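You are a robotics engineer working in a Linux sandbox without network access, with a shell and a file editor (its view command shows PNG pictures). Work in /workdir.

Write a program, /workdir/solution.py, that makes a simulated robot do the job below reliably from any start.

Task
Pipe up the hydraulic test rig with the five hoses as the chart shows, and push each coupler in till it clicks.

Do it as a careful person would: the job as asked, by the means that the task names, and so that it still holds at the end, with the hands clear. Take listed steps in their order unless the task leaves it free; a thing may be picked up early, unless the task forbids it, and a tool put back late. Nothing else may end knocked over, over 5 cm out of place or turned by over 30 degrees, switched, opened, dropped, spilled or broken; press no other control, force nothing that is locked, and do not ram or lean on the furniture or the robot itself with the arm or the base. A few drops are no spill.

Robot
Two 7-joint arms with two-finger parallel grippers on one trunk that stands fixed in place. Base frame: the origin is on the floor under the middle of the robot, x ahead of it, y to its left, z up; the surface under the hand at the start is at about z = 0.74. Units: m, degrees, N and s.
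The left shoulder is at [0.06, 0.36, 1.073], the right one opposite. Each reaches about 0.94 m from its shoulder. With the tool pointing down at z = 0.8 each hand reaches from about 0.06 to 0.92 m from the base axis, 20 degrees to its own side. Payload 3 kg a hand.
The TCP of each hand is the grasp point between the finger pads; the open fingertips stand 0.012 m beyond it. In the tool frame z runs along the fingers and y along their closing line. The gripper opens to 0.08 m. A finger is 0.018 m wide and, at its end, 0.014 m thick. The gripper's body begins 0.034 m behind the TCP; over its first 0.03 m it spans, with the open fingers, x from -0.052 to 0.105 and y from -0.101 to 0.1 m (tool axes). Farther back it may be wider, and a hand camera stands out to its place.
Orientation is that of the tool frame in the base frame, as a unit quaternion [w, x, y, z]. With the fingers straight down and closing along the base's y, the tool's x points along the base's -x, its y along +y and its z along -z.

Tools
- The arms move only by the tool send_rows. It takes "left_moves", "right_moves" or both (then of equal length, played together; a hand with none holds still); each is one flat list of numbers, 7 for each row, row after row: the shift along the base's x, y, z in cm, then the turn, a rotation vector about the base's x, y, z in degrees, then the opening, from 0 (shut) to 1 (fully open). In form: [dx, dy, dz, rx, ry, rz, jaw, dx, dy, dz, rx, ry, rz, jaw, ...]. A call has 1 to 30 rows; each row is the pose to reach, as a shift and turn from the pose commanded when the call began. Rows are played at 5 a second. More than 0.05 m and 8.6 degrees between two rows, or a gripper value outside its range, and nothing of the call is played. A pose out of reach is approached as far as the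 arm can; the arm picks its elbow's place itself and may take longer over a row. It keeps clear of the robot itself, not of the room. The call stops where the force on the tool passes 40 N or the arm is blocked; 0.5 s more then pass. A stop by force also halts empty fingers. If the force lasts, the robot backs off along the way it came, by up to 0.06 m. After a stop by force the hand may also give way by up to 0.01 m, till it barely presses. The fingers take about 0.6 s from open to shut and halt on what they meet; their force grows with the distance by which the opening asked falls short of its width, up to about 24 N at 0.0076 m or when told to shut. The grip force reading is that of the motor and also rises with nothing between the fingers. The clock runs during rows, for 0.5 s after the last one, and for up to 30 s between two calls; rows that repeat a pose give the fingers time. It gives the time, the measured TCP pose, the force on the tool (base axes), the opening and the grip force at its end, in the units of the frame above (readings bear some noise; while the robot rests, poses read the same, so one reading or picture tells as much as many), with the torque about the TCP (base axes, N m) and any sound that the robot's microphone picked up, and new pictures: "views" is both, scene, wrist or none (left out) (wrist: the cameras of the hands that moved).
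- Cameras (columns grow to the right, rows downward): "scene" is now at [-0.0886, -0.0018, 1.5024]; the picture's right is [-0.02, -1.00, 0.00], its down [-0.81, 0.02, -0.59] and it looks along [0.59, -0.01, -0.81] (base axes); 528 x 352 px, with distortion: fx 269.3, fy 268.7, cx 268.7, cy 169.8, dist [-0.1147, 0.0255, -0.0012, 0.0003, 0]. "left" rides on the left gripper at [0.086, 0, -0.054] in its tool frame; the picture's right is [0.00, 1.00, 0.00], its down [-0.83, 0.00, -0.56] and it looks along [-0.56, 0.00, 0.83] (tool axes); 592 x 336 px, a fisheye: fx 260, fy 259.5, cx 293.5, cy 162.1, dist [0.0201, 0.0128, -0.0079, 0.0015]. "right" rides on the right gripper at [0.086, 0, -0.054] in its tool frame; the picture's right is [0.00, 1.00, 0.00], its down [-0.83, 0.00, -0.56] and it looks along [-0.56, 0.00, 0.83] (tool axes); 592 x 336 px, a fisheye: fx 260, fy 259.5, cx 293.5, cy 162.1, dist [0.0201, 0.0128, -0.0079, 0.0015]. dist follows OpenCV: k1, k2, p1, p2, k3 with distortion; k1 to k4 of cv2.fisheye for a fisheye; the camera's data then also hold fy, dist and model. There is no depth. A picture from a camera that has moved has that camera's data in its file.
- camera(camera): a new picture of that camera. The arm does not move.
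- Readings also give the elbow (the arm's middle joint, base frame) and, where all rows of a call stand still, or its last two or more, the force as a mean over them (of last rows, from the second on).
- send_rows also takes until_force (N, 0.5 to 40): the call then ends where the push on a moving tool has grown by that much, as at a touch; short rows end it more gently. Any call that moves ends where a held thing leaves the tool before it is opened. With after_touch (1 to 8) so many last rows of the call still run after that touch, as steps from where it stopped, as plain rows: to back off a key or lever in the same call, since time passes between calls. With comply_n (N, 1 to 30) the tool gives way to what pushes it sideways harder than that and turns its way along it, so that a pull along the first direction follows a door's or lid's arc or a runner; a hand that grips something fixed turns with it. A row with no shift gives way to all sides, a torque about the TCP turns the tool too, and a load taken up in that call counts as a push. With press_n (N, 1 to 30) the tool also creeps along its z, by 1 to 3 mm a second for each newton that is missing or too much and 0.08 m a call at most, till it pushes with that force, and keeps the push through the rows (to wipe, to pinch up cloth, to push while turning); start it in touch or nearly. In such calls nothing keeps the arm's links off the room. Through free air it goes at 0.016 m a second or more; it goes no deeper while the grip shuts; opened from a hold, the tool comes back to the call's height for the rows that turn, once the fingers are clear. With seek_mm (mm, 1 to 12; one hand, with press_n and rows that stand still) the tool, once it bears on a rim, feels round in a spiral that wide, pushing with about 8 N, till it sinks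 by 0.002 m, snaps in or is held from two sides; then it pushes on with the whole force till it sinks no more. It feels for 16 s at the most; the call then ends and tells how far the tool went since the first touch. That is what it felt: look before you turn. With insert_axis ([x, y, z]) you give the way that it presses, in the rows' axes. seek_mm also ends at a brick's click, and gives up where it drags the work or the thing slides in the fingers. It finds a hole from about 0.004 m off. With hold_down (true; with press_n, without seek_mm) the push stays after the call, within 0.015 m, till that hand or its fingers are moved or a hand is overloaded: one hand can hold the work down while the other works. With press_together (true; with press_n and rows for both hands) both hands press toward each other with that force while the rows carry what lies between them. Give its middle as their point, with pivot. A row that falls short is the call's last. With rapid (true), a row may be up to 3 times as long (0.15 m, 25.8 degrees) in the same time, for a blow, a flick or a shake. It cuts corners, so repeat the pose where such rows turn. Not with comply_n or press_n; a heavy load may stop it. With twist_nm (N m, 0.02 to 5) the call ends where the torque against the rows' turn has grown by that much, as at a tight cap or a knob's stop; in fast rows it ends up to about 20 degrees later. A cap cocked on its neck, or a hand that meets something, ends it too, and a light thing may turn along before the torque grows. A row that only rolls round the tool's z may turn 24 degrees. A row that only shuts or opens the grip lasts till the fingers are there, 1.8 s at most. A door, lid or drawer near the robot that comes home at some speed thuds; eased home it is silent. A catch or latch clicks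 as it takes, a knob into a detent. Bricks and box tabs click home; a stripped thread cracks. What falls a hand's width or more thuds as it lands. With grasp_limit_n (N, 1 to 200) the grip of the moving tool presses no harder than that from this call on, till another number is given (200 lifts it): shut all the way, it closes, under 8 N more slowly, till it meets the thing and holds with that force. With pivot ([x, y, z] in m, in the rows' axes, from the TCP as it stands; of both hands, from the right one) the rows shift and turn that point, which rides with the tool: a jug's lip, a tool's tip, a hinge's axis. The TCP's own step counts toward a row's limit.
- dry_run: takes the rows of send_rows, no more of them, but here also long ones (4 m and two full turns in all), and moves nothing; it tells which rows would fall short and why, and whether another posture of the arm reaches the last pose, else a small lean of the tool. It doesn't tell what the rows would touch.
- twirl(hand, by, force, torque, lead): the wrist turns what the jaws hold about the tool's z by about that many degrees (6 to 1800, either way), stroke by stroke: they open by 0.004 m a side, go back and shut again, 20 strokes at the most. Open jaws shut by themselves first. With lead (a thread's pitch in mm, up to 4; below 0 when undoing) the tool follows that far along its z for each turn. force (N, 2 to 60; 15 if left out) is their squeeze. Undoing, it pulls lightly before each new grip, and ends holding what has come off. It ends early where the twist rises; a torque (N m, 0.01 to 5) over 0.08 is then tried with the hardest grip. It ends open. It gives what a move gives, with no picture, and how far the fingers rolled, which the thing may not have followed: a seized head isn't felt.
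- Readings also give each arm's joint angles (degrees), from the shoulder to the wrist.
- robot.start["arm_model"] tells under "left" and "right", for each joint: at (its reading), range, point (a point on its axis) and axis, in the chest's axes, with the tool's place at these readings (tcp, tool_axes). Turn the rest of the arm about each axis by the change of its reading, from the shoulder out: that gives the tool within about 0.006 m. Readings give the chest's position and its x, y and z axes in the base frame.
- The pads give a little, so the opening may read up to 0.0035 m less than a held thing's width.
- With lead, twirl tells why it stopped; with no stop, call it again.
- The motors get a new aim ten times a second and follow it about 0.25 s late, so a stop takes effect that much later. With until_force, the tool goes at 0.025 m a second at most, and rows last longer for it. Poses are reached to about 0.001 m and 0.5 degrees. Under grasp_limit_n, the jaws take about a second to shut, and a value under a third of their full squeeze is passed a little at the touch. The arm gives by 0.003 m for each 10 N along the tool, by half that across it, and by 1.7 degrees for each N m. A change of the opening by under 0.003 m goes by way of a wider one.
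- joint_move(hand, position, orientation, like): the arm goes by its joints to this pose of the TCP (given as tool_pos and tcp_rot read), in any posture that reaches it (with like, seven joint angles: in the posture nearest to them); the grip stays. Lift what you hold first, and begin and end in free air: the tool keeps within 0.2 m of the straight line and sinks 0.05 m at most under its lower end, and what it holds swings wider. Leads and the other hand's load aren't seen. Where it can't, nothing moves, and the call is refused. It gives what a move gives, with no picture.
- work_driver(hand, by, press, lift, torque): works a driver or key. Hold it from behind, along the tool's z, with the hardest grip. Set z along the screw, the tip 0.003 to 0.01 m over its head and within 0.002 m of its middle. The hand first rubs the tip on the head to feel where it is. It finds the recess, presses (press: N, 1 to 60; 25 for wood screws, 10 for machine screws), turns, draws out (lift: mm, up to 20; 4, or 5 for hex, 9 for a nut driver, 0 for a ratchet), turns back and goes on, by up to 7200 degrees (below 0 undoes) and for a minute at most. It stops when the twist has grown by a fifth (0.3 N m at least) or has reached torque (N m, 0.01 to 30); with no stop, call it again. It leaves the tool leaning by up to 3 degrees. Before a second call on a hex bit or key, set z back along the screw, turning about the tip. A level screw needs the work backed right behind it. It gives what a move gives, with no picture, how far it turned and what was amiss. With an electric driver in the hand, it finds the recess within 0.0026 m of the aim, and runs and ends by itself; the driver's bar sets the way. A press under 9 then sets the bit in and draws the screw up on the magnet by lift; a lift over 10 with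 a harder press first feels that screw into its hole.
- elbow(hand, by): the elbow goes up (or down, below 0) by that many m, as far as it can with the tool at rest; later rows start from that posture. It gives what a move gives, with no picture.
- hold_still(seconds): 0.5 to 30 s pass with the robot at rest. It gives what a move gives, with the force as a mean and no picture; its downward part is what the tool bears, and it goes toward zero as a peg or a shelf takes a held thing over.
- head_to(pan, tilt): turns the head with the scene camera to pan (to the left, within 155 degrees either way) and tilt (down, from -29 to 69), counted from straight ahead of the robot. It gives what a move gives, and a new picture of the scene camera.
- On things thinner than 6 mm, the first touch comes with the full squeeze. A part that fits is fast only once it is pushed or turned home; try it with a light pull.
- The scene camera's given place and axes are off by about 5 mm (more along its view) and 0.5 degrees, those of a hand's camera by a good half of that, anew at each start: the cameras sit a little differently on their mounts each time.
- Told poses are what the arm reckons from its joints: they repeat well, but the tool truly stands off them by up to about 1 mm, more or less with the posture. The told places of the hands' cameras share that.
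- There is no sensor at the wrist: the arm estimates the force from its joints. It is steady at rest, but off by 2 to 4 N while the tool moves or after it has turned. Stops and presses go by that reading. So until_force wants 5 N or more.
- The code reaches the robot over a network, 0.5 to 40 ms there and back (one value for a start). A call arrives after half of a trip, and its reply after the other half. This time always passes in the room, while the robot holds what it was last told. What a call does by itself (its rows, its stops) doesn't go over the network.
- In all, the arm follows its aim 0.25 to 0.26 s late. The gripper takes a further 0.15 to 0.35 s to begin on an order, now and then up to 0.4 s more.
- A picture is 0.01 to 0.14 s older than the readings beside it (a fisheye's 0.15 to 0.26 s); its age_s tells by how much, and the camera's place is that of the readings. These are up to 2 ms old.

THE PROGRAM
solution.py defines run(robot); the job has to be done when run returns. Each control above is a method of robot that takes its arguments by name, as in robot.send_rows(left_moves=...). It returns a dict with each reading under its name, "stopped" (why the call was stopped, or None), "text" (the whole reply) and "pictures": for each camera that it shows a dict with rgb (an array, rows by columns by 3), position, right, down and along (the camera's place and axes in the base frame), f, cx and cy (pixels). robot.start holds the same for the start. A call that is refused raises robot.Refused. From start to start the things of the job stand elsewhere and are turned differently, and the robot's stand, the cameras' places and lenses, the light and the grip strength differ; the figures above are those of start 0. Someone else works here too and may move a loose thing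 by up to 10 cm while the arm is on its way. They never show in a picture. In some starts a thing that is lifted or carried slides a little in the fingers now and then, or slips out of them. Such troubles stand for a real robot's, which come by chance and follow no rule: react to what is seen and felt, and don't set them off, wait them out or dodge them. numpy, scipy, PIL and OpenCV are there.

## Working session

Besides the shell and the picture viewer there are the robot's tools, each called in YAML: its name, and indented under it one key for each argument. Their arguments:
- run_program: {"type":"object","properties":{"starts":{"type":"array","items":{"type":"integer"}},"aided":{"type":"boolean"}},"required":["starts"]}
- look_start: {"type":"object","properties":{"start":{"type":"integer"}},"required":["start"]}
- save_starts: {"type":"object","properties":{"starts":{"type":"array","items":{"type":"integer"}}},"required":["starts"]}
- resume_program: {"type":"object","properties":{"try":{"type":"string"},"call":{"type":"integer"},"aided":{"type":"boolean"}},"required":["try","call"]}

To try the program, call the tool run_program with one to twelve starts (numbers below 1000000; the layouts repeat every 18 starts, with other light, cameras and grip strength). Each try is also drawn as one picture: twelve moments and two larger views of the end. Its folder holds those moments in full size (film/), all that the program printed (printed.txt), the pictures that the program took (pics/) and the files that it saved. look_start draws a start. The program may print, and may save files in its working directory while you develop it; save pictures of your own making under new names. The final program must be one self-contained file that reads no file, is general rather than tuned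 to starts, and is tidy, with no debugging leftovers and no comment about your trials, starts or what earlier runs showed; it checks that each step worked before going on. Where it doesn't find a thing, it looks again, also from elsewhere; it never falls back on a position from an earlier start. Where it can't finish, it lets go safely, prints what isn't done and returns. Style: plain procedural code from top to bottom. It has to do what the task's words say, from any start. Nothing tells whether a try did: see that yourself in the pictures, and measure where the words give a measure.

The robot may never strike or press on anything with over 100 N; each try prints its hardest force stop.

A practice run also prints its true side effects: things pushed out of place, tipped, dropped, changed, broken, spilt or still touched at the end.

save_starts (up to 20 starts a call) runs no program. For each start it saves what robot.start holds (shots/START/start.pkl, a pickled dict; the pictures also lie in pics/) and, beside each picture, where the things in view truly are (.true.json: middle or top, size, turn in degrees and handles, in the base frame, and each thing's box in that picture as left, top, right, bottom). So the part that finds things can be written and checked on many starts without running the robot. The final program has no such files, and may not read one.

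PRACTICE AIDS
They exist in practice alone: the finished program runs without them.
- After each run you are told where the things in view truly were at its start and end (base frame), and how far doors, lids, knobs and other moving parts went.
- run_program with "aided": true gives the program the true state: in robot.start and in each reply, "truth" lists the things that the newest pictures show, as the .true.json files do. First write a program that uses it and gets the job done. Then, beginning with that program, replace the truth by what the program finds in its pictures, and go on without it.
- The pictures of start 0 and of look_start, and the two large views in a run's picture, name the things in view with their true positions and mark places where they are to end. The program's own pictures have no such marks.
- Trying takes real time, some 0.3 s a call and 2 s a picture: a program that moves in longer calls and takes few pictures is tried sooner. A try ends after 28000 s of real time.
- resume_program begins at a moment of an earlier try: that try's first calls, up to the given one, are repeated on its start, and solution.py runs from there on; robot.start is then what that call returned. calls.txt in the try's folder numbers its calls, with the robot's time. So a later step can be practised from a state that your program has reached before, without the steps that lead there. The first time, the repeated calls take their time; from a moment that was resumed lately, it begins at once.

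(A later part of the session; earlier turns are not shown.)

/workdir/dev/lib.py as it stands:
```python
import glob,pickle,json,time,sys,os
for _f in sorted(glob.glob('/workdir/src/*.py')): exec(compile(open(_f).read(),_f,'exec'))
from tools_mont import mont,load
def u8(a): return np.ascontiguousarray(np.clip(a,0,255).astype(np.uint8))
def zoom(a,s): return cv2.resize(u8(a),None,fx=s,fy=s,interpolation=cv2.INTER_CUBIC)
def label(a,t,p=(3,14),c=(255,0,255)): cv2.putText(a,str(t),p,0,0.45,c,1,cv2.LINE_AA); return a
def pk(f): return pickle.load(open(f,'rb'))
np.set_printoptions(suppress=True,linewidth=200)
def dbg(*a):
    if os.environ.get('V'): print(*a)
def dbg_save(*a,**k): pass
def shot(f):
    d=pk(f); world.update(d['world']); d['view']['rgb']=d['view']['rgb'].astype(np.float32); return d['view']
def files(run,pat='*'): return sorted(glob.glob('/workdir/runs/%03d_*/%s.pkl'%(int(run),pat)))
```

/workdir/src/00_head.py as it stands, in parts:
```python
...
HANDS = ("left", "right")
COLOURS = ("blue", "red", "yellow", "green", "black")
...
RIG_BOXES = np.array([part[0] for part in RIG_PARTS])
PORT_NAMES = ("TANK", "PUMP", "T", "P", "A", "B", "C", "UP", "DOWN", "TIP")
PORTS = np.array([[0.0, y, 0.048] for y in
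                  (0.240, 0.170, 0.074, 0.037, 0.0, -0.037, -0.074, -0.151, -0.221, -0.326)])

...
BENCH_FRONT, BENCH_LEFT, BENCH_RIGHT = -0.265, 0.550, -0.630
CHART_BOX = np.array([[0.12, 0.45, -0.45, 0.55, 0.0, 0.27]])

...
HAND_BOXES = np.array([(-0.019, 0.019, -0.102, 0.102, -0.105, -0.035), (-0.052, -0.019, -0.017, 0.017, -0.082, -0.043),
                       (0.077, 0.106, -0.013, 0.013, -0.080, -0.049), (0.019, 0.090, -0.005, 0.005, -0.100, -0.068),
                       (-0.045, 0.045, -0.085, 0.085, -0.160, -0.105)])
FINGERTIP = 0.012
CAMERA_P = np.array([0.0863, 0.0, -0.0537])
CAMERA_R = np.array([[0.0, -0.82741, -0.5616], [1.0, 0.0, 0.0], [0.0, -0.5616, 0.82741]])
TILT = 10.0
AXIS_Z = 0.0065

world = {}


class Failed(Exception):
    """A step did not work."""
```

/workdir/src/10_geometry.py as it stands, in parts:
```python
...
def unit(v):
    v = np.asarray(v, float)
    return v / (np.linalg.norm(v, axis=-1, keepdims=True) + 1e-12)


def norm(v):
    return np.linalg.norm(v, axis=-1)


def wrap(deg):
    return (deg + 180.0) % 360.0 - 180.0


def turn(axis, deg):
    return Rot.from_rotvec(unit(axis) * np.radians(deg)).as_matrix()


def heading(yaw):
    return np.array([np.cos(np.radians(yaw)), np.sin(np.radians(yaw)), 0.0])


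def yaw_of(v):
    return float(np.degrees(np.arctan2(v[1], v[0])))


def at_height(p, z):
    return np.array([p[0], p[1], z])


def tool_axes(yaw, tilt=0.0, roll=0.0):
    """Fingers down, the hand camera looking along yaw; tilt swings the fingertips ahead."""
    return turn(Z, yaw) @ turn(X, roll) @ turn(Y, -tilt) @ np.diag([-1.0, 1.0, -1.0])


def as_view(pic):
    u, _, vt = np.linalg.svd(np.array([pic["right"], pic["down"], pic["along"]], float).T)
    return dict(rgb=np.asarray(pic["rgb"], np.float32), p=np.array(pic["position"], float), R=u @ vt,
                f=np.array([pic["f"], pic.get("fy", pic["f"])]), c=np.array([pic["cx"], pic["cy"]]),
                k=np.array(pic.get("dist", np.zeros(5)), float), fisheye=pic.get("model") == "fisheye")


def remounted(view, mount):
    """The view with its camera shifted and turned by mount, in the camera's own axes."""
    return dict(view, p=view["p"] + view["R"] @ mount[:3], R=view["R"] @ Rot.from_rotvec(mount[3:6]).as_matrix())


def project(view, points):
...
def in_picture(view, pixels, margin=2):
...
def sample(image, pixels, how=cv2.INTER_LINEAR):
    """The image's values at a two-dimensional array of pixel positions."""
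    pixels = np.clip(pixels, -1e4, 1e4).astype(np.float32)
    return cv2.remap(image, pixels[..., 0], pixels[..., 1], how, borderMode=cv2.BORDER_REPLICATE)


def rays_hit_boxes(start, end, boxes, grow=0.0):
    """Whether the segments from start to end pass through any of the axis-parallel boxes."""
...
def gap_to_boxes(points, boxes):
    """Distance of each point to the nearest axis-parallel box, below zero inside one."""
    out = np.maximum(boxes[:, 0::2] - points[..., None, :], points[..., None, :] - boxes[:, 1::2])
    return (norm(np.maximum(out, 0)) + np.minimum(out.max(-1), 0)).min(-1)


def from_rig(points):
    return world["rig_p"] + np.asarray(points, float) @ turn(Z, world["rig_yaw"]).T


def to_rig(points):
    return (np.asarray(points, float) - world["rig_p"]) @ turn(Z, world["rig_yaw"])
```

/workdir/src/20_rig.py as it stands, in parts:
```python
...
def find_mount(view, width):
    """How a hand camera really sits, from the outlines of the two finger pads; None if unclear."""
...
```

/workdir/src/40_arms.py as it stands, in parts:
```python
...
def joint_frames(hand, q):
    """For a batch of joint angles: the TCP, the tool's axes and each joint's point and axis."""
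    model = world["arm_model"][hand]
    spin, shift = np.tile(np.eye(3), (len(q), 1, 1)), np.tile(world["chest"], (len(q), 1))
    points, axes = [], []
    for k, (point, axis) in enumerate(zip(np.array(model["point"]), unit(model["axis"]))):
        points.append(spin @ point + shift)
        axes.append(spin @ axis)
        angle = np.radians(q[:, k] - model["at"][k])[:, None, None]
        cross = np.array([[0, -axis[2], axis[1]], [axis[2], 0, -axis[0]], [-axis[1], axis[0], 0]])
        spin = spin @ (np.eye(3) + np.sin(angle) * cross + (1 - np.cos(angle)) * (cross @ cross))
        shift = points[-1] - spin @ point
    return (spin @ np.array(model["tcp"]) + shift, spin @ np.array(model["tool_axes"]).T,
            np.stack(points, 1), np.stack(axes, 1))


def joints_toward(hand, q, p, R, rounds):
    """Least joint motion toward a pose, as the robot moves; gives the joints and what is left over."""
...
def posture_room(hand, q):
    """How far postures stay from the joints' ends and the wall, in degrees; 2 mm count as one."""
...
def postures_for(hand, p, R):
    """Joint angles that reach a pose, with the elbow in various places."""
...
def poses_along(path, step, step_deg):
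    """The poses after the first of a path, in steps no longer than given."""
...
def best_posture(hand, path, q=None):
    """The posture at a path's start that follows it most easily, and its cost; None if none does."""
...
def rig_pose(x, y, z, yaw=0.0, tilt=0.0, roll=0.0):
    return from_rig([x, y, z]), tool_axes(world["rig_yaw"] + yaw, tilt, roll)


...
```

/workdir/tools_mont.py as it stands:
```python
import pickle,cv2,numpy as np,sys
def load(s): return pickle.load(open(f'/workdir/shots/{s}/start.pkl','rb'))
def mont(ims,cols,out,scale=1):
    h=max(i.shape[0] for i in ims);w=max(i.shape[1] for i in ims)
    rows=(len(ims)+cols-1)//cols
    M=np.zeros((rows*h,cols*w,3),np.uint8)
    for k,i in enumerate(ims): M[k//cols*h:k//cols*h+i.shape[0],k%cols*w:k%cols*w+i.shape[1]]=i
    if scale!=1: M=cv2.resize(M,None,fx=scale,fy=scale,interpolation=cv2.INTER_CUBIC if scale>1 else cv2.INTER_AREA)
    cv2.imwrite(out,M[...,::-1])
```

View /workdir/tmp/a.png

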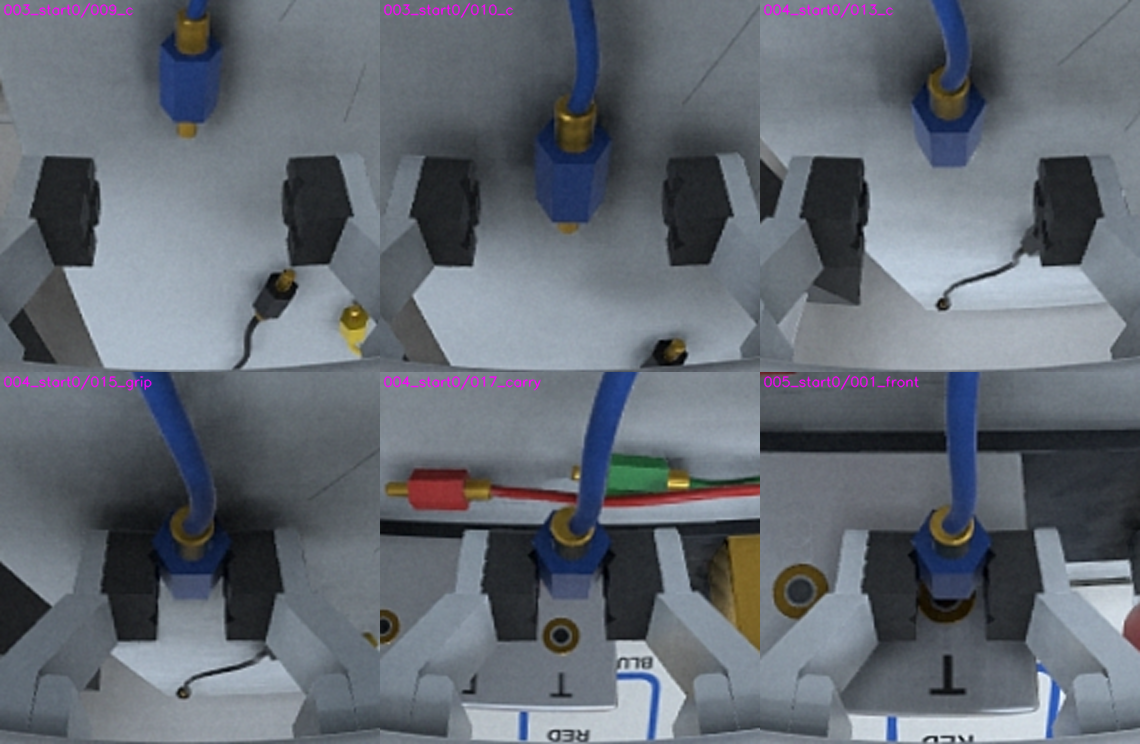

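```bash
cd /workdir && python3 - <<'E'
s=open('src/00_head.py').read()
s=s.replace('''TILT = 10.0
AXIS_Z = 0.0065
''','''TILT = 10.0

# The hoses: their colours as shares of the bench's, and their lengths from sleeve to sleeve.
SHARES = np.array([(0.33, 0.52, 0.95), (1.12, 0.33, 0.31), (1.27, 1.06, 0.23), (0.34, 0.77, 0.42)])
LENGTHS = dict(blue=0.31, red=0.29, yellow=0.30, green=0.32, black=0.37)

# A coupler along its axis, from the middle of its six-sided sleeve, and that axis over the bench.
TIP_END, SLEEVE_END, FERRULE_END = 0.021, 0.010, -0.019
TIP_RADIUS, SLEEVE_RADIUS, FERRULE_RADIUS = 0.0025, 0.0075, 0.0036
AXIS_Z = 0.0065
''').replace('''CHART_BOX =''','''MAP_X, MAP_Y = np.arange(-0.28, 0.12, 0.001), np.arange(BENCH_RIGHT, BENCH_LEFT, 0.001)
CHART_BOX =''')
open('src/00_head.py','w').write(s)
E
cat > src/30_hoses.py <<'E'


# ---------------------------------------------------------------- reading the chart, finding the hoses

def hidden_by_hand(view, points):
    """Whether the view's own fingers or palm stand between its camera and the points."""
    half = view["width"] / 2
    boxes = [(-0.012, 0.012, *sorted((s * (half - 0.003), s * (half + wide))), -0.04, far)
             for s in (1, -1) for wide, far in ((0.019, 0.015), (0.040, -0.012))]
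    boxes.append((-0.022, 0.022, -0.105, 0.105, -0.06, -0.032))
    eye, points = [(p - view["tool_p"]) @ view["tool_R"] for p in (view["p"], points)]
    return rays_hit_boxes(eye, points, np.array(boxes))


def against_ground(picture, seen):
    """Each pixel's colour as a share of that of the plain ground around it."""
    ground = np.median(picture[seen], 0) if seen.any() else np.ones(3, np.float32)
    for _ in range(2):
        ground = np.float32(cv2.medianBlur(np.uint8(np.where(seen[..., None], picture, ground)), 51))
        plain = (seen & (np.abs(picture - ground).max(-1) < 0.2 * ground.max(-1)))[..., None]
        weight = np.float32(plain) + 1e-3
        ground = cv2.blur(np.where(plain, picture, ground) * weight, (41, 41)) / cv2.blur(weight, (41, 41))[..., None]
    return np.where(seen[..., None], (picture + 1) / (ground + 1), 1)


def colour_cover(share):
    """How much of each pixel each of the five hose colours covers; brass counts as yellow."""
    tint, pure = [(s - s.mean(-1, keepdims=True)) / np.maximum(s.max(-1, keepdims=True), 0.5) for s in (share, SHARES)]
    toward = tint @ unit(pure).T
    cover = np.clip(np.where(toward == toward.max(-1, keepdims=True), 1.25 * toward / norm(pure) - 0.1, 0), 0, 1)
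    black = np.clip((0.75 - share.max(-1)) / 0.35, 0, 1) * np.clip(1.3 - 3 * cover.max(-1), 0, 1)
    return np.float32(np.concatenate([cover, black[..., None]], -1))


def read_chart(view):
    """The two ports of each colour, from the order of the ten lines that leave the chart's terminals."""
    side, down = np.arange(0.5, -0.5, -0.001), np.arange(-0.2, 0.2, 0.001)
    board = np.array([0.28, 0.0, 0.13]) + side[None, :, None] * Y + down[:, None, None] * (turn(Y, 36) @ -Z)
    pixels = project(view, from_rig(board))
    cover = colour_cover(against_ground(sample(view["rgb"], pixels), in_picture(view, pixels)))
    cover = ndimage.minimum_filter1d(cover, 9, axis=0)
    labels = np.where(cover.max(-1) > 0.4, cover.argmax(-1), -1)
    votes, columns = {}, np.arange(len(side))
    for row, slope in itertools.product(range(0, len(down), 2), np.arange(-0.2, 0.21, 0.02)):
        line = labels[np.clip(row + slope * (columns - len(side) / 2), 0, len(down) - 1).astype(int), columns]
        cuts = np.flatnonzero(np.diff(line)) + 1
        strokes = [int(line[a]) for a, b in zip(cuts, cuts[1:]) if line[a] >= 0 and 3 <= b - a <= 14]
        for first in range(len(strokes) - 9):
            order = tuple(strokes[first:first + 10])
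            if all(order.count(k) == 2 for k in range(5)) and len(set(order[2:7])) == 5:
                votes[order] = votes.get(order, 0) + 1
    dbg('chart', votes)
    order = max(votes, key=votes.get, default=None)
    if order is None or votes[order] < max(5, 0.7 * sum(votes.values())):
        return None
    return {colour: [port for port in range(10) if order[port] == k] for k, colour in enumerate(COLOURS)}


def bench_map(view, xs=MAP_X, ys=MAP_Y):
    """The hose colours on the bench from above, on a millimetre grid of the rig's frame."""
    grid = np.stack(np.meshgrid(xs, ys, [AXIS_Z], indexing="ij"), -1)[:, :, 0]
    coarse = grid[1::3, 1::3]
    seen = (in_picture(view, project(view, from_rig(coarse)), 4) & ~hidden_by_hand(view, from_rig(coarse))
            & ~rays_hit_boxes(to_rig(view["p"]), coarse, RIG_BOXES, 0.004) & (coarse[..., 0] > BENCH_FRONT)
            & (coarse[..., 1] < BENCH_LEFT) & (coarse[..., 1] > BENCH_RIGHT + 0.012))
    seen = cv2.resize(np.uint8(seen), grid.shape[1::-1], interpolation=cv2.INTER_NEAREST) > 0
    picture = sample(view["rgb"], project(view, from_rig(grid)), cv2.INTER_CUBIC).clip(0, 255)
    return dict(cover=colour_cover(against_ground(picture, seen)), corner=np.array([xs[0], ys[0]]),
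                range=np.where(seen, norm(grid - to_rig(view["p"])), np.inf))


def on_map(bench, points, layer="cover"):
    """A map's values at points of the rig's frame."""
    cells = np.rint((np.asarray(points)[..., :2] - bench["corner"]) * 1000).astype(int)
    cells = np.clip(cells, 0, np.array(bench[layer].shape[:2]) - 1)
    return bench[layer][cells[..., 0], cells[..., 1]]


def patch(along, across):
    """A grid of level points, from millimetres."""
    return np.array(list(itertools.product(along, across, [0]))) / 1000


def find_ends(bench):
    """The couplers that lie on a map: colour, the sleeve's middle and the way the tip points."""
    disc = np.float32(np.hypot(*np.mgrid[-7:8, -7:8]) < 6.6)
    yaws = np.arange(-180, 180, 3.0)
    spins = Rot.from_euler("z", yaws, degrees=True).as_matrix().transpose(0, 2, 1)
    ends = []
    for k, colour in enumerate(COLOURS):
        thick = cv2.filter2D(bench["cover"][..., k], -1, disc / disc.sum())
        blobs, count = ndimage.label(thick > 0.72)
        for blob in range(1, count + 1):
            cells = np.argwhere(blobs == blob)
            p = at_height(bench["corner"] + np.average(cells, 0, thick[blobs == blob] - 0.7) / 1000, AXIS_Z)

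            def cover(layer, along, across):
                return on_map(bench, p + patch(along, across) @ spins)[..., layer].reshape(len(yaws), len(along), -1)

            score = (cover(k, range(-9, 10, 2), range(-6, 7, 2)).mean((1, 2))
                     - cover(k, range(-16, 17, 2), (-13, -11, 11, 13)).mean((1, 2))
                     + 0.6 * cover(2, range(-19, -12), range(-2, 3)).mean((1, 2))
                     + 0.4 * cover(2, range(13, 20), range(-2, 3)).mean((1, 2))
                     + cover(k, range(-38, -23, 2), range(-3, 4)).max(2).mean(1)
                     - cover(k, range(26, 39, 2), range(-3, 4)).max(2).mean(1))
            if 12 < len(cells) < 520 and score.max() > 1.3:
                ends.append(dict(colour=colour, p=p, yaw=float(yaws[score.argmax()]), score=float(score.max())))
    return ends


def follow_hose(bench, end):
    """Points along the hose behind a coupler, 5 mm apart, as far as it can be followed."""
    k = COLOURS.index(end["colour"])
    yaw, trail, lost = end["yaw"] + 180, [end["p"] - 0.02 * heading(end["yaw"])], 0
    bends = np.arange(-32, 33, 4.0)
    while len(trail) < (LENGTHS[end["colour"]] - 0.04) / 0.005 and lost < 9:
        ways = np.array([heading(yaw + bend) for bend in bends])
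        cover = on_map(bench, trail[-1] + ways[:, None] * np.arange(0.003, 0.021, 0.002)[:, None])
        best = ((cover[..., k] + 0.3 * cover.max(-1)).mean(1) - (bends / 90) ** 2).argmax()
        yaw += bends[best]
        trail.append(trail[-1] + 0.005 * ways[best])
        lost = 0 if cover[best, :2, k].max() > 0.25 else lost + 1
    return np.array(trail[:len(trail) - lost])


def map_hoses(views):
    """One map from several views, each place from the nearest, with the couplers and their hoses."""
    maps = [bench_map(view) for view in views]
    nearest = np.argmin([part["range"] for part in maps], 0)
    bench = dict(cover=np.choose(nearest[..., None], [part["cover"] for part in maps]), corner=maps[0]["corner"], ends=[])
    found = [(on_map(part, end["p"], "range") - 0.15 * end["score"], end) for part in maps for end in find_ends(part)]
    for _, end in sorted(found, key=lambda pair: pair[0]):
        twins = [other for other in bench["ends"] if other["colour"] == end["colour"] and norm(other["p"] - end["p"]) < 0.025]
        confirmed = on_map(bench, end["p"] + patch(range(-4, 5), range(-4, 5)))[:, COLOURS.index(end["colour"])].mean() > 0.6
        if confirmed and not twins:
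            bench["ends"].append(dict(end, trail=follow_hose(bench, end)))
    return bench
E
cat >> dev/lib.py <<'E'
PAL=np.array([(40,80,255),(255,30,30),(240,200,0),(20,170,40),(0,0,0)],float)
def draw_bench(b,s=1):
    c=b['cover']; im=255*(1-c.sum(-1,keepdims=True).clip(0,1))+c@PAL
    im=u8(im[::-1,::-1]); H,W=im.shape[:2]; im=zoom(im,s)
    def px(p): q=(np.array(p[:2])-b['corner'])*1000; return (int((W-.5-q[1])*s),int((H-.5-q[0])*s))
    for e in b.get('ends',[]):
        cv2.arrowedLine(im,px(e['p']),px(e['p']+0.04*heading(e['yaw'])),(255,0,255),1,cv2.LINE_AA); label(im,'%s %.1f'%(e['colour'][:3],e['score']),px(e['p']+[0.014,0.02,0]))
        for t in e.get('trail',[]): cv2.circle(im,px(t),1,(0,255,255),-1)
    return im
E
cat > tmp/x.py <<'E'
import sys; sys.path.insert(0,'/workdir'); exec(open('/workdir/dev/lib.py').read())
os.environ['V']='1'
fs=files(8,'*over'); ims=[]
for a,b in zip(fs[::2],fs[1::2]):
    vs=[shot(a),shot(b)]
    v=shot(a.replace('001_over','007_chart')); t=time.time(); print(read_chart(v),time.time()-t)
    t=time.time(); B=map_hoses(vs); print(time.time()-t)
    ims.append(draw_bench(B)[60:])
mont(ims,1,'tmp/a.png',0.9)
E
python3 tmp/x.py
```

```text
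chart {(0, 1, 0, 1, 2, 3, 4, 2, 3, 4): 221}
{'blue': [0, 2], 'red': [1, 3], 'yellow': [4, 7], 'green': [5, 8], 'black': [6, 9]} 0.3986935615539551
1.0143640041351318
chart {(0, 1, 0, 1, 2, 3, 4, 2, 3, 4): 228}
{'blue': [0, 2], 'red': [1, 3], 'yellow': [4, 7], 'green': [5, 8], 'black': [6, 9]} 0.34859395027160645
1.0194716453552246
chart {(0, 1, 0, 1, 2, 3, 4, 2, 3, 4): 218}
{'blue': [0, 2], 'red': [1, 3], 'yellow': [4, 7], 'green': [5, 8], 'black': [6, 9]} 0.3394932746887207
0.9828324317932129
chart {(0, 1, 0, 1, 2, 3, 4, 2, 3, 4): 243}
{'blue': [0, 2], 'red': [1, 3], 'yellow': [4, 7], 'green': [5, 8], 'black': [6, 9]} 0.35511040687561035
1.0404093265533447
```

View /workdir/tmp/a.png

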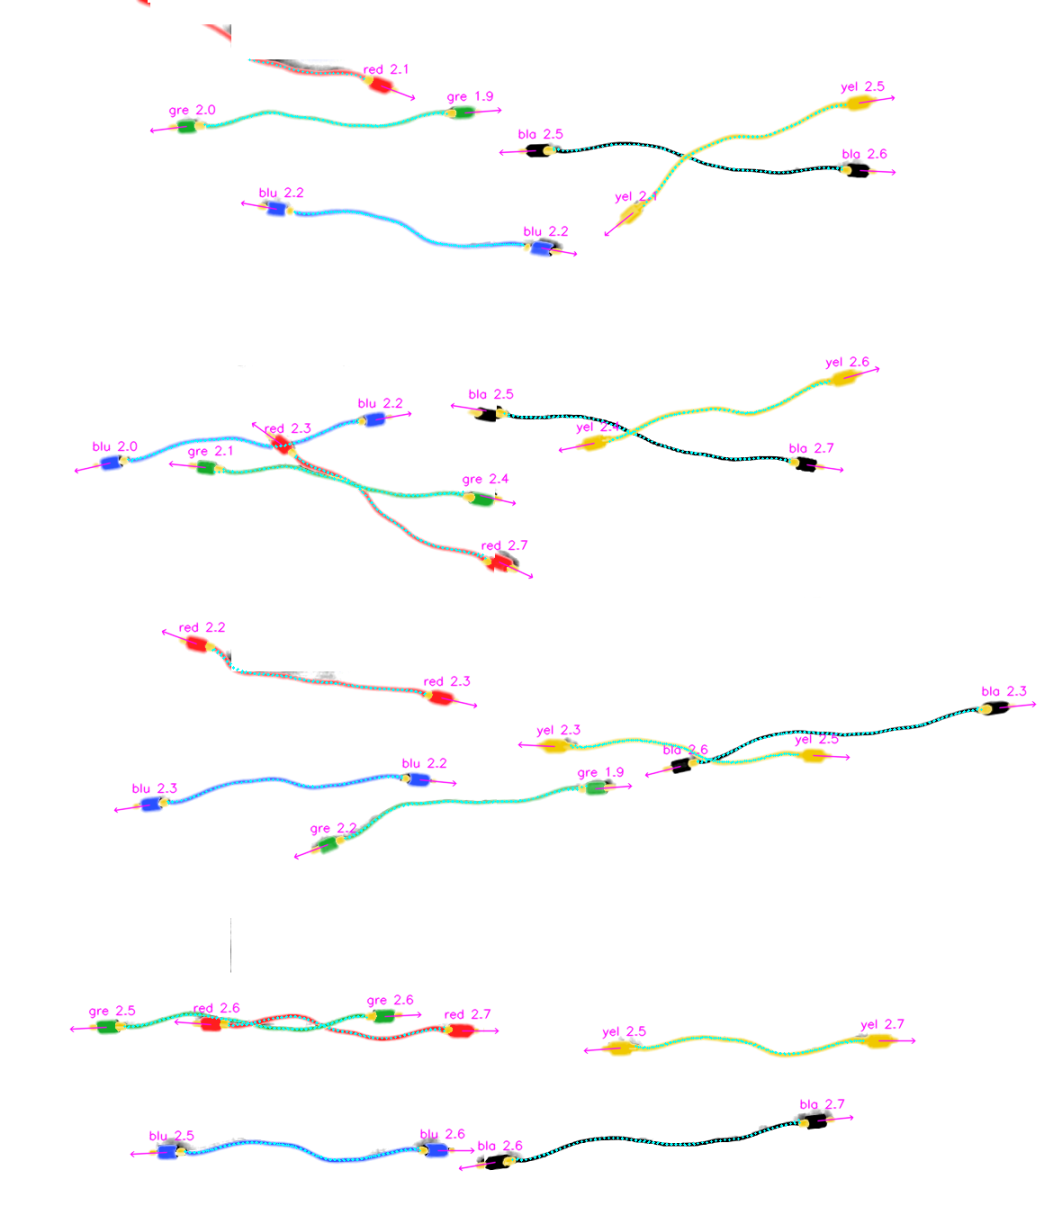

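```bash
cd /workdir && sed -i 's|black = np.clip((0.75 - share.max(-1)) / 0.35, 0, 1)|black = np.clip((0.68 - share.max(-1)) / 0.33, 0, 1)|' src/30_hoses.py && cat > src/35_coupler.py <<'E'


def coupler_outline(eye):
    """What an eye sees of a coupler, in its own frame: edges of four points, sleeve points and brass points."""
    def ring(along, radius, degrees):
        angle = np.radians(degrees)
        return np.stack([along + 0 * angle, radius * np.cos(angle), radius * np.sin(angle)], -1)

    def seen(points):
        probe = points[..., None, :] + unit(eye - points)[..., None, :] * np.arange(0.001, 0.04, 0.001)[:, None]
        x, out = probe[..., 0], norm(probe[..., 1:])
        flats = (probe @ ring(0, 1, np.arange(30, 360, 60)).T).max(-1)
        solid = (((np.abs(x) < SLEEVE_END) & (flats < AXIS_Z - 1e-4)) | ((x > -0.03) & (x < TIP_END) & (out < 0.0023))
                 | ((x > FERRULE_END) & (x < 0) & (out < FERRULE_RADIUS - 1e-4)))
        return ~solid.any(-1)

    facing = np.degrees(np.arctan2(eye[2], eye[1]))
    front, rear = [ring(x, SLEEVE_RADIUS, np.arange(0, 420, 60)) for x in (SLEEVE_END, -SLEEVE_END)]
    lines = list(zip(front, front[1:])) + list(zip(rear, rear[1:])) + list(zip(front[:6], rear[:6]))
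    edges, brass = [], []
    for near, far, radius in ((FERRULE_END, -SLEEVE_END, FERRULE_RADIUS), (TIP_END - 0.004, TIP_END, TIP_RADIUS)):
        lines += [(ring(near, radius, facing + side), ring(far, radius, facing + side)) for side in (-90, 90)]
        brass += [ring(x, radius, facing + np.array([-40, 0, 40])) for x in np.linspace(near, far, 5)[1:-1]]
    for x, radius, arcs in ((FERRULE_END, FERRULE_RADIUS, range(-120, 121, 60)),
                            (-SLEEVE_END, FERRULE_RADIUS, (-60, 0, 60)), (TIP_END, TIP_RADIUS, (-30, 30))):
        edges += [ring(x, radius, facing + arc + np.linspace(-23, 23, 4)) for arc in arcs]
    edges = np.array(edges + [np.linspace(a, b, 6)[1:-1] for a, b in lines])
    sleeve = np.concatenate([ring(x, AXIS_Z, np.arange(30, 360, 60)) for x in np.linspace(-0.008, 0.008, 5)]
                            + [ring(-SLEEVE_END, 0.0055, np.arange(0, 360, 30))])
    brass = np.concatenate(brass)
    return edges[seen(edges).all(1)], sleeve[seen(sleeve)], brass[seen(brass)]


def fit_coupler(view, colour, p, R, spread):
    """Fits a coupler's outline near the pose p, R; gives its pose and how well it matches.

    spread bounds the search: shifts along the coupler's axes in mm, and turns about them in degrees.
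    """
    rgb = view["rgb"]
    cover = colour_cover(rgb / (np.median(rgb[20:140, 150:-150], (0, 1)) + 1))
    tones = cv2.GaussianBlur(cover[..., [COLOURS.index(colour), 2]], (0, 0), 1.0)
    random = np.random.default_rng(0)
    tries, best = random.uniform(-1, 1, (9000, 6)), (p, R)
    for blur in (3.0, 2.4, 1.9, 1.5, 1.2, 1.0, 0.9, 0.9, 0.9):
        edges, sleeve, brass = coupler_outline((view["p"] - best[0]) @ best[1])
        strokes = np.gradient(project(view, best[0] + edges @ best[1].T), axis=1)
        normals, weights = unit(strokes)[..., ::-1] * [-1, 1], np.sqrt(norm(strokes).sum(1))
        places = p + (tries * spread)[:, :3] / 1000 @ R.T
        axes = R @ Rot.from_euler("xyz", (tries * spread)[:, 3:], degrees=True).as_matrix()
        rim, body, metal = [project(view, places[:, None] + points.reshape(-1, 3) @ axes.transpose(0, 2, 1))
                            for points in (edges, sleeve, brass)]
        smooth = np.log(cv2.GaussianBlur(rgb, (0, 0), blur) + 25)
        slope = sum(sample(cv2.Sobel(smooth, -1, 1 - k, k, scale=blur / 8), rim) * np.float32(normals[..., k]).reshape(-1, 1)
                    for k in (0, 1))
        sharp = np.log1p(norm(slope.reshape(len(tries), -1, 4, 3).mean(2)) / 0.03) @ weights / weights.sum()
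        tone = (sample(tones, body)[..., 0].mean(1), sample(tones, metal)[..., 1].mean(1))
        scores = sharp + 0.4 * blur * sum(tone) - 0.03 * (tries ** 2).sum(1)
        ranks = np.argsort(-scores)[:40]
        best, good = (places[ranks[0]], axes[ranks[0]]), tries[ranks]
        scatter = random.multivariate_normal(np.zeros(6), 0.5 * np.cov(good.T) + 1e-6 * np.eye(6), 1200)
        tries = np.r_[good, np.clip(good[random.integers(0, 20, 1200)] + scatter, -1.2, 1.2)]
    dbg('fit', colour, (good[0] * spread).round(1), 'sharp %.2f tone %.2f %.2f' % (sharp[ranks[0]], tone[0][ranks[0]], tone[1][ranks[0]]))
    return (*best, float(sharp[ranks[0]] * (tone[0][ranks[0]] + tone[1][ranks[0]]) / 2))
E
cat >> dev/lib.py <<'E'
def draw_fit(v,p,R,s=3,half=(55,65),txt=''):
    c=project(v,p).astype(int); x0,y0=c[0]-half[0],c[1]-half[1]
    im=np.pad(v['rgb'],((200,200),(200,200),(0,0)))[y0+200:y0+200+2*half[1],x0+200:x0+200+2*half[0]]
    im=zoom(255*(im/255)**0.75,s)
    for e in coupler_outline((v['p']-p)@R)[0]:
        for q in project(v,p+e@R.T): cv2.circle(im,tuple((((q-[x0,y0]+.5)*s-.5)*16).astype(int).tolist()),12,(255,0,255),-1,cv2.LINE_AA,4)
    return label(im,txt,c=(0,255,255))
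E
cat > tmp/x.py <<'E'
import sys; sys.path.insert(0,'/workdir'); exec(open('/workdir/dev/lib.py').read())
os.environ['V']='1'
ims=[]
m=find_mount(as_view(load(0)['pictures']['left']),0.08)
for f in ['003_start0/009_c','003_start0/010_c','004_start0/012_c','004_start0/015_grip','004_start0/017_carry','005_start0/001_front']:
    d=pk(f'runs/{f}.pkl'); v=as_view(d['pictures']['left']); tool=v['R']@CAMERA_R.T; tp=v['p']-tool@CAMERA_P; v=remounted(v,m)
    t=time.time()
    if f.endswith('_c'): p,R,q=fit_coupler(v,'blue',np.array([0.295,0.081,0.747]),turn(Z,-92),[10,10,1,4,3,20])
    else:
        R=tool@tool_axes(0,20).T
        p,R,q=fit_coupler(v,'blue',tp+R@[0.004,0,-0.009],R,[6,2,6,30,20,3])
    print(p.round(4),q,time.time()-t)
    ims.append(draw_fit(v,p,R,txt=f))
mont(ims,3,'tmp/a.png')
E
python3 tmp/x.py
```

```text
mount [-0.9   1.57 -3.31 -1.6   1.4   0.41] 64
fit blue [-2.9 -0.7 -0.2  0.4  1.2  0.2] sharp 1.69 tone 0.90 0.78
[0.2944 0.0839 0.7468] 1.4141493847367197 0.3170897960662842
fit blue [-5.9 -0.6 -0.9  0.8  1.7 -0.1] sharp 1.57 tone 0.82 0.64
[0.2946 0.0869 0.7461] 1.147997924259885 0.3186964988708496
fit blue [-3.1 -0.9 -0.2  1.   1.1 -1.4] sharp 1.73 tone 0.89 0.72
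[0.2942 0.0842 0.7468] 1.3897760355470523 0.3124043941497803
fit blue [-2.8 -0.  -4.3 23.3  8.1  0.1] sharp 1.46 tone 0.71 0.72
[0.2946 0.084  0.7421] 1.041197037767794 0.25374674797058105
fit blue [ 0.   0.1 -3.9  0.4  3.3 -0.1] sharp 1.45 tone 0.76 0.67
[0.4042 0.1359 0.7873] 1.0343596964253197 0.25809764862060547
fit blue [-3.2 -0.2 -0.3 -3.  -3.2 -0.4] sharp 1.73 tone 0.67 0.44
[0.4829 0.1313 0.7874] 0.9584009007103536 0.25974178314208984
```

View /workdir/tmp/a.png

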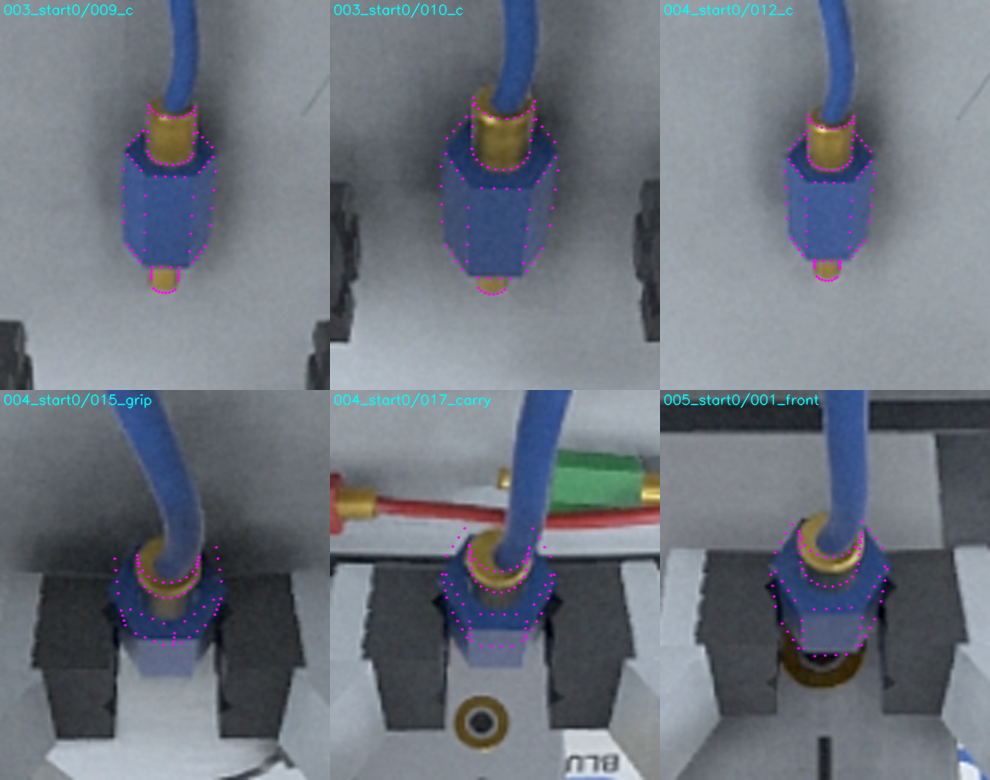

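```bash
cd /workdir && python3 - <<'E'
s=open('src/00_head.py').read()
s=s.replace('0.021, 0.010, -0.019','0.021, 0.010, -0.020').replace('0.0025, 0.0075, 0.0036','0.0025, 0.0075, 0.0035')
s=s.replace('(0.240, 0.170,','(0.239, 0.169,')
s=s.replace('''TILT = 10.0
''','''
# The grip: the tool's tilt, the TCP behind the sleeve's middle and over the bench, and the opening.
TILT, GRIP_BACK, GRIP_Z, GAPE = 10.0, 0.005, 0.0140, 0.025
''')
open('src/00_head.py','w').write(s)
E
cat > src/50_plans.py <<'E'


# ---------------------------------------------------------------- planning

def holding(p, yaw, above=0.0, roll=0.0):
    """The tool's pose that holds a sleeve's middle over the point p of the rig's frame."""
    tcp = p + above * Z + turn(Z, yaw) @ turn(X, roll) @ [-GRIP_BACK, 0.0, GRIP_Z - AXIS_Z]
    return rig_pose(*tcp, yaw, TILT, roll)


def hand_gap(p, R, opening=None):
    """The hand's least distance from the rig and the chart; with an opening, that of its fingers too."""
    boxes = list(HAND_BOXES)
    if opening is not None:
        boxes.append((-0.009, 0.009, -opening / 2 - 0.014, opening / 2 + 0.014, -0.035, FINGERTIP))
    points = np.concatenate([np.stack(np.meshgrid(*[np.linspace(lo, hi, 2 + int((hi - lo) / 0.012)) for lo, hi in
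                                                    np.reshape(box, (3, 2))]), -1).reshape(-1, 3) for box in boxes])
    return float(gap_to_boxes(to_rig(p + points @ R.T), np.r_[RIG_BOXES, CHART_BOX]).min())


def before_port(port, out, above=0.0):
    """The tool's pose with the sleeve that far from a port; the hand leans aside of the tipper's barrel."""
    return holding(PORTS[port] - (SLEEVE_END + out) * X, 0.0, above, 36.0 if PORT_NAMES[port] == "TIP" else 0.0)


def on_own_side(hand, p):
    return p[1] > -0.11 if hand == "left" else p[1] < 0.14


def other_hoses(bench, colour):
    """A search tree of the places that the hoses of all other colours cover."""
    others = [k for k in range(5) if COLOURS[k] != colour]
    points = bench["corner"] + np.argwhere((bench["cover"][::2, ::2] > [0.4, 0.4, 0.4, 0.4, 0.6])[..., others].any(-1)) / 500
    for end in bench["ends"]:
        if end["colour"] == colour:
            local = (points - end["p"][:2]) @ turn(Z, end["yaw"])[:2, :2]
            points = points[(np.abs(local) > [0.026, 0.014]).any(1)]
    return cKDTree(np.r_[points, [[9.0, 9.0]] * 3])


def room_at(others, points):
    """How far points are from the other hoses; stray specks do not count."""
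    return others.query(np.asarray(points)[..., :2], 3)[0][..., -1]


def grip_room(others, p, yaw):
    """The free room round the open fingers at a coupler; below zero where the hand cannot go."""
    if hand_gap(*holding(p, yaw), GAPE) < 0.006 or p[0] < BENCH_FRONT + 0.008:
        return -1.0
    return float(room_at(others, p + patch(range(-14, 7, 4), range(-27, 28, 3)) @ turn(Z, yaw).T).min())


def way_down(p, yaw):
    return [holding(p, yaw, 0.21), holding(p, yaw)]


def way_to_second_port(p, yaw, first, port):
    """From a lying coupler to its port, turning it so that the hose makes a plain loop."""
    natural = 120 * np.sign(PORTS[port, 1] - PORTS[first, 1])
    half = (natural + wrap(yaw - natural)) / 2
    between = at_height([min(p[0] / 2 - 0.03, -0.12), (p[1] + PORTS[port, 1]) / 2], AXIS_Z)
    return [holding(p, yaw, 0.04), holding(between, half, 0.08), before_port(port, 0.06, 0.04), before_port(port, 0.05)]


def way_over(p, yaw, colour, spot):
    """From a lying coupler up, till the hose's other end hangs just over a spot."""
    top = spot + 0.065 * X
    return [holding(p, yaw, 0.13), holding(top, 0.0, LENGTHS[colour] + 0.03), holding(top, 0.0, LENGTHS[colour] - 0.01)]


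def landings(others, colour, first, second):
    """Where a hose's free end may be laid while the first goes to its port: (cost, place, yaw), best first."""
    found = []
    for depth, stretch in itertools.product((0.15, 0.175, 0.2, 0.22), (1.0, 0.8)):
        aside = stretch * np.sqrt((LENGTHS[colour] - 0.075) ** 2 - (depth - 0.07) ** 2) * np.sign(first - second)
        p, yaw = np.array([-depth, PORTS[first, 1] + aside, AXIS_Z]), yaw_of([0.11 - depth, aside])
        crowded = max(0.0, 1 - grip_room(others, p, yaw) / 0.04)
        found.append((3 * crowded ** 2 + 4 * (1 - stretch) + 10 * abs(depth - 0.175), p, yaw))
    return sorted(found, key=lambda landing: landing[0])


def plan_second(end, first, port):
    """The cheapest way for either hand to take a lying end to its hose's second port."""
    plans = [dict(cost=np.inf)]
    for hand in HANDS:
        if on_own_side(hand, end["p"]) and on_own_side(hand, PORTS[port]):
            way = way_to_second_port(end["p"], end["yaw"], first, port)
            q, cost = best_posture(hand, way_down(end["p"], end["yaw"]) + way + [before_port(port, -0.005)])
            plans.append(dict(cost=cost, hand=hand, q=q, end=end, way=way, port=port))
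    return min(plans, key=lambda plan: plan["cost"])


def plan_first(end, others):
    """The cheapest way to plug in an end of a loose hose and leave its other end ready to be gripped."""
    colour, best = end["colour"], dict(cost=np.inf)
    for first, second in itertools.permutations(world["chart"][colour]):
        hands = [hand for hand in HANDS if on_own_side(hand, end["p"]) and on_own_side(hand, PORTS[first])]
        for cost, p, yaw in landings(others, colour, first, second)[:4]:
            if not hands or cost >= best["cost"]:
                break
            cost += plan_second(dict(p=p, yaw=yaw), first, second)["cost"]
            way = way_over(end["p"], end["yaw"], colour, p + 0.035 * heading(yaw))
            way += [before_port(first, 0.055, 0.06), before_port(first, 0.05)]
            for hand in hands if cost < best["cost"] else ():
                q, effort = best_posture(hand, way_down(end["p"], end["yaw"]) + way + [before_port(first, -0.005)])
                if cost + effort < best["cost"]:
                    best = dict(cost=cost + effort, hand=hand, q=q, end=end, way=way, port=first, landing=(p, yaw))
    return best


def hindrance(bench, end):
    """A cost for starting on a hose that lies under another, or whose loop will lie over a loose one."""
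    k, sides = COLOURS.index(end["colour"]), PORTS[world["chart"][end["colour"]], 1]
    cover = on_map(bench, end["trail"][2:-4])
    under = (cover[:, k] < 0.25) & (cover.max(-1) > 0.5)
    trapped = {other["colour"] for other in bench["ends"] if other["colour"] != end["colour"]
               and any(x > -0.12 and sides.min() < y < sides.max() for x, y, _ in other["trail"])}
    return 2.0 * under.any() + 1.5 * len(trapped)


def next_plan(bench):
    plans = []
    for end in bench["ends"]:
        done = [port for port in world["chart"][end["colour"]] if port in world["plugged"]]
        others = other_hoses(bench, end["colour"])
        room = grip_room(others, end["p"], end["yaw"])
        plan = dict(cost=np.inf)
        if room > 0.003 and len(done) == 1:
            plan = plan_second(end, done[0], sum(world["chart"][end["colour"]]) - done[0])
            plan["cost"] -= 20
        elif room > 0.003 and not done:
            plan = plan_first(end, others)
            plan["cost"] += hindrance(bench, end) + max(0.0, 1 - room / 0.012)
        dbg('  end', end['colour'], end['p'][:2].round(3), end['yaw'], 'score %.1f room %.3f cost %.2f' % (end['score'], room, plan['cost']), plan.get('hand'), plan.get('port'), plan.get('landing'))
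        plans.append(plan)
    return min(plans, key=lambda plan: plan["cost"], default=dict(cost=np.inf))
E
cat > tmp/x.py <<'E'
import sys; sys.path.insert(0,'/workdir'); exec(open('/workdir/dev/lib.py').read())
os.environ['V']='1'
fs=files(8,'*over'); ims=[]
for a,b in zip(fs[::2],fs[1::2]):
    vs=[shot(a),shot(b)]
    v=shot(a.replace('001_over','007_chart')); world.update(chart={'blue': [0, 2], 'red': [1, 3], 'yellow': [4, 7], 'green': [5, 8], 'black': [6, 9]},plugged=set())
    B=map_hoses(vs); t=time.time(); next_plan(B); print(a,world['rig_p'],time.time()-t)
print([round(hand_gap(*before_port(k,0)),4) for k in range(10)])
E
python3 tmp/x.py
```

```text
  end black [-0.13  -0.405] -93.0 score 2.6 room 0.041 cost inf None None None
  end yellow [-0.055 -0.404] -81.0 score 2.5 room -1.000 cost inf None None None
  end blue [-0.173  0.243] 81.0 score 2.2 room 0.077 cost inf None None None
  end black [-0.108 -0.045] 93.0 score 2.4 room -1.000 cost inf None None None
  end yellow [-0.177 -0.153] 129.0 score 2.1 room 0.048 cost 2.79 right 7 (array([-0.15      ,  0.05929741,  0.0065    ]), 100.76940334479511)
  end green [-0.081  0.343] 96.0 score 2.0 room 0.079 cost inf None None None
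  end red [-0.036  0.127] -111.0 score 2.1 room -1.000 cost inf None None None
  end blue [-0.216 -0.051] -99.0 score 2.2 room 0.074 cost 3.94 left 0 (array([-0.175     ,  0.02876204,  0.0065    ]), -107.18022145202733)
  end green [-0.066  0.034] -87.0 score 1.9 room -1.000 cost inf None None None
/workdir/runs/008_start1/001_over.pkl [0.60978948 0.05567466 0.74174908] 0.8851742744445801
  end black [-0.117 -0.346] -99.0 score 2.7 room 0.042 cost 5.18 right 9 (array([-0.175     , -0.05031902,  0.0065    ]), 103.26688378582968)
  end yellow [-0.021 -0.387] -75.0 score 2.6 room -1.000 cost inf None None None
  end red [-0.095  0.237] 54.0 score 2.3 room 0.002 cost inf None None None
  end yellow [-0.093 -0.11 ] 102.0 score 2.4 room -1.000 cost inf None None None
  end red [-0.225 -0.004] -114.0 score 2.7 room 0.035 cost 5.21 left 1 (array([-0.22      ,  0.01497078,  0.0065    ]), -125.5325369497648)
  end green [-0.12   0.322] 84.0 score 2.1 room 0.004 cost inf None None None
  end blue [-0.067  0.133] -81.0 score 2.2 room -1.000 cost inf None None None
  end black [-0.057  0.01 ] 84.0 score 2.5 room -1.000 cost inf None None None
  end blue [-0.115  0.428] 102.0 score 2.0 room 0.073 cost 7.76 left 2 (array([-0.175     ,  0.28423796,  0.0065    ]), 107.18022145202733)
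  end green [-0.151  0.017] -102.0 score 2.4 room 0.036 cost inf None None None
/workdir/runs/008_start11/001_over.pkl [0.66125847 0.10626916 0.74242427] 1.0542476177215576
  end black [-0.112 -0.206] 105.0 score 2.4 room -1.000 cost inf None None None
  end yellow [-0.1   -0.353] -93.0 score 2.5 room -1.000 cost inf None None None
  end green [-0.199  0.186] 111.0 score 2.2 room 0.035 cost inf None None None
  end blue [-0.155  0.384] 99.0 score 2.3 room 0.147 cost inf None None None
  end yellow [-0.09  -0.066] 87.0 score 2.3 room -1.000 cost inf None None None
  end red [0.024 0.332] 69.0 score 2.2 room -1.000 cost inf None None None
  end blue [-0.127  0.084] -96.0 score 2.2 room 0.002 cost inf None None None
  end red [-0.036  0.06 ] -102.0 score 2.3 room -1.000 cost inf None None None
  end green [-0.137 -0.111] -87.0 score 1.9 room 0.018 cost inf None None None
  end black [-0.047 -0.56 ] -81.0 score 2.3 room 0.182 cost 4.08 right 9 (array([-0.2       , -0.06118875,  0.0065    ]), 108.7710846374639)
/workdir/runs/008_start14/001_over.pkl [ 0.5600278  -0.04344326  0.74174301] 0.7107217311859131
  end black [-0.166 -0.357] -84.0 score 2.7 room 0.048 cost inf None None None
  end red [-0.059  0.316] 87.0 score 2.6 room -1.000 cost inf None None None
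  end yellow [-0.077 -0.426] -90.0 score 2.7 room 0.073 cost inf None None None
  end yellow [-0.085 -0.139] 93.0 score 2.5 room -1.000 cost inf None None None
  end blue [-0.201  0.365] 93.0 score 2.5 room 0.112 cost inf None None None
  end green [-0.05   0.123] -87.0 score 2.6 room -1.000 cost inf None None None
  end green [-0.062  0.432] 93.0 score 2.5 room 0.084 cost inf None None None
  end blue [-0.199  0.064] -90.0 score 2.6 room 0.040 cost 6.82 left 0 (array([-0.15     ,  0.0180362,  0.0065   ]), -100.26085578581181)
  end red [-0.066  0.037] -90.0 score 2.7 room -1.000 cost inf None None None
  end black [-0.212  0.   ] 99.0 score 2.6 room 0.039 cost 2.50 right 9 (array([-0.175     , -0.05031902,  0.0065    ]), 103.26688378582968)
/workdir/runs/008_start8/001_over.pkl [0.55927527 0.10631834 0.74146549] 1.1566648483276367
[-0.0031, 0.0024, 0.0154, 0.0154, 0.0154, 0.0154, 0.0154, 0.003, 0.003, 0.0057]
```

```bash
cd /workdir && cat > tmp/x.py <<'E'
import sys; sys.path.insert(0,'/workdir'); exec(open('/workdir/dev/lib.py').read())
shot('runs/008_start1/007_chart.pkl')
print(world['arm_model']['left']['range'])
def trace(hand,path):
    Q=postures_for(hand,*path[0]); print(hand,len(Q))
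    for q in Q[:7]:
        q=q[None]; out=[q[0].round().astype(int).tolist()]
        for a,b in zip(path,path[1:]):
            for p,R in poses_along([a,b],0.05,15): q,l=joints_toward(hand,q,p,R,2)
            out.append((q[0].round().astype(int).tolist(),int(posture_room(hand,q)[0])))
        print(' ',*[str(o).replace(' ','') for o in out[1::2]+out[-1:]])
for hand,p,yaw,port,sp in [('left',[-0.173,0.243,AXIS_Z],81,0,[-.18,0,AXIS_Z]),('right',[-0.13,-0.405,AXIS_Z],-93,9,[-.18,-.02,AXIS_Z]),('left',[-0.216,-0.051,AXIS_Z],-99,0,[-.18,0,AXIS_Z])]:
    p=np.array(p)
    trace(hand,way_down(p,yaw)+way_over(p,yaw,'blue',np.array(sp))+[before_port(port,0.055,0.06),before_port(port,0)])
E
python3 tmp/x.py
```

```text
[[-164.0, 164.0], [-99.0, 99.0], [-164.0, 164.0], [6.0, 174.0], [-164.0, 164.0], [-33.0, 179.0], [-209.0, 119.0]]
left 4
  ([16,21,-9,152,-45,10,133],-13) ([29,-9,8,127,-6,54,40],46) ([13,10,-5,147,-2,13,10],26) ([11,26,-4,135,1,9,7],39)
  ([-14,22,17,150,-65,18,147],-27) ([0,-11,35,127,1,53,35],46) ([-14,11,19,146,-19,14,23],27) ([-9,27,12,134,-29,11,29],40)
  ([37,22,-24,155,-12,5,109],10) ([74,-11,-35,127,-15,55,47],47) ([52,14,-40,146,27,15,-11],28) ([38,30,-25,132,41,14,-23],41)
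  ([-41,29,42,148,-78,30,153],-34) ([-13,-13,48,127,5,54,32],46) ([-27,13,31,146,-28,15,29],28) ([-18,28,20,132,-41,14,38],41)
right 4
  ([10,23,-9,147,-31,13,125],-6) ([29,1,15,115,-9,57,49],58) ([8,13,-3,140,74,37,-58],33) ([7,28,-3,127,77,37,-61],47)
  ([-16,24,14,144,-54,20,141],-22) ([-2,2,47,115,-10,57,50],59) ([-24,14,29,141,68,30,-55],33) ([-21,31,26,128,63,25,-55],23)
  ([30,25,-23,149,-2,10,104],14) ([67,2,-23,115,-8,57,48],58) ([44,17,-40,140,81,45,-60],34) ([38,34,-36,126,89,52,-63],47)
  ([-44,32,40,142,-71,32,151],-32) ([-34,9,82,115,-19,58,56],59) ([-74,45,67,146,-18,12,6],-52) ([-60,53,55,133,-19,11,3],-48)
left 7
  ([37,28,10,140,26,7,-79],34) ([36,-9,1,127,-7,54,41],46) ([20,11,-11,147,2,13,7],26) ([16,26,-7,135,9,9,1],39)
  ([24,30,18,141,-4,6,-55],33) ([-1,-11,36,127,1,53,35],46) ([-15,11,20,146,-20,14,23],27) ([-9,27,12,133,-30,12,30],40)
  ([58,29,-7,136,53,13,-98],37) ([65,-10,-27,127,-13,55,45],47) ([46,13,-34,146,21,14,-7],27) ([33,29,-21,133,35,13,-18],41)
  ([9,34,27,138,-38,9,-29],35) ([-44,-36,72,125,34,61,11],48) ([-109,-22,124,144,47,20,-25],30) ([-127,-35,141,130,59,21,-34],23)
  ([87,35,-35,134,74,27,-110],40) ([88,-13,-48,127,-20,56,50],47) ([61,17,-47,145,35,16,-17],28) ([44,32,-31,131,49,17,-28],42)
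  ([10,33,27,139,-37,9,-31],35) ([-44,-35,72,125,33,61,12],48) ([-110,-21,125,144,46,20,-25],30) ([-127,-35,141,130,58,21,-34],22)
  ([189,-34,-152,138,-39,9,-29],-24) ([136,35,-108,125,33,61,12],28) ([70,21,-55,144,46,20,-25],30) ([53,35,-39,130,58,21,-34],44)
```

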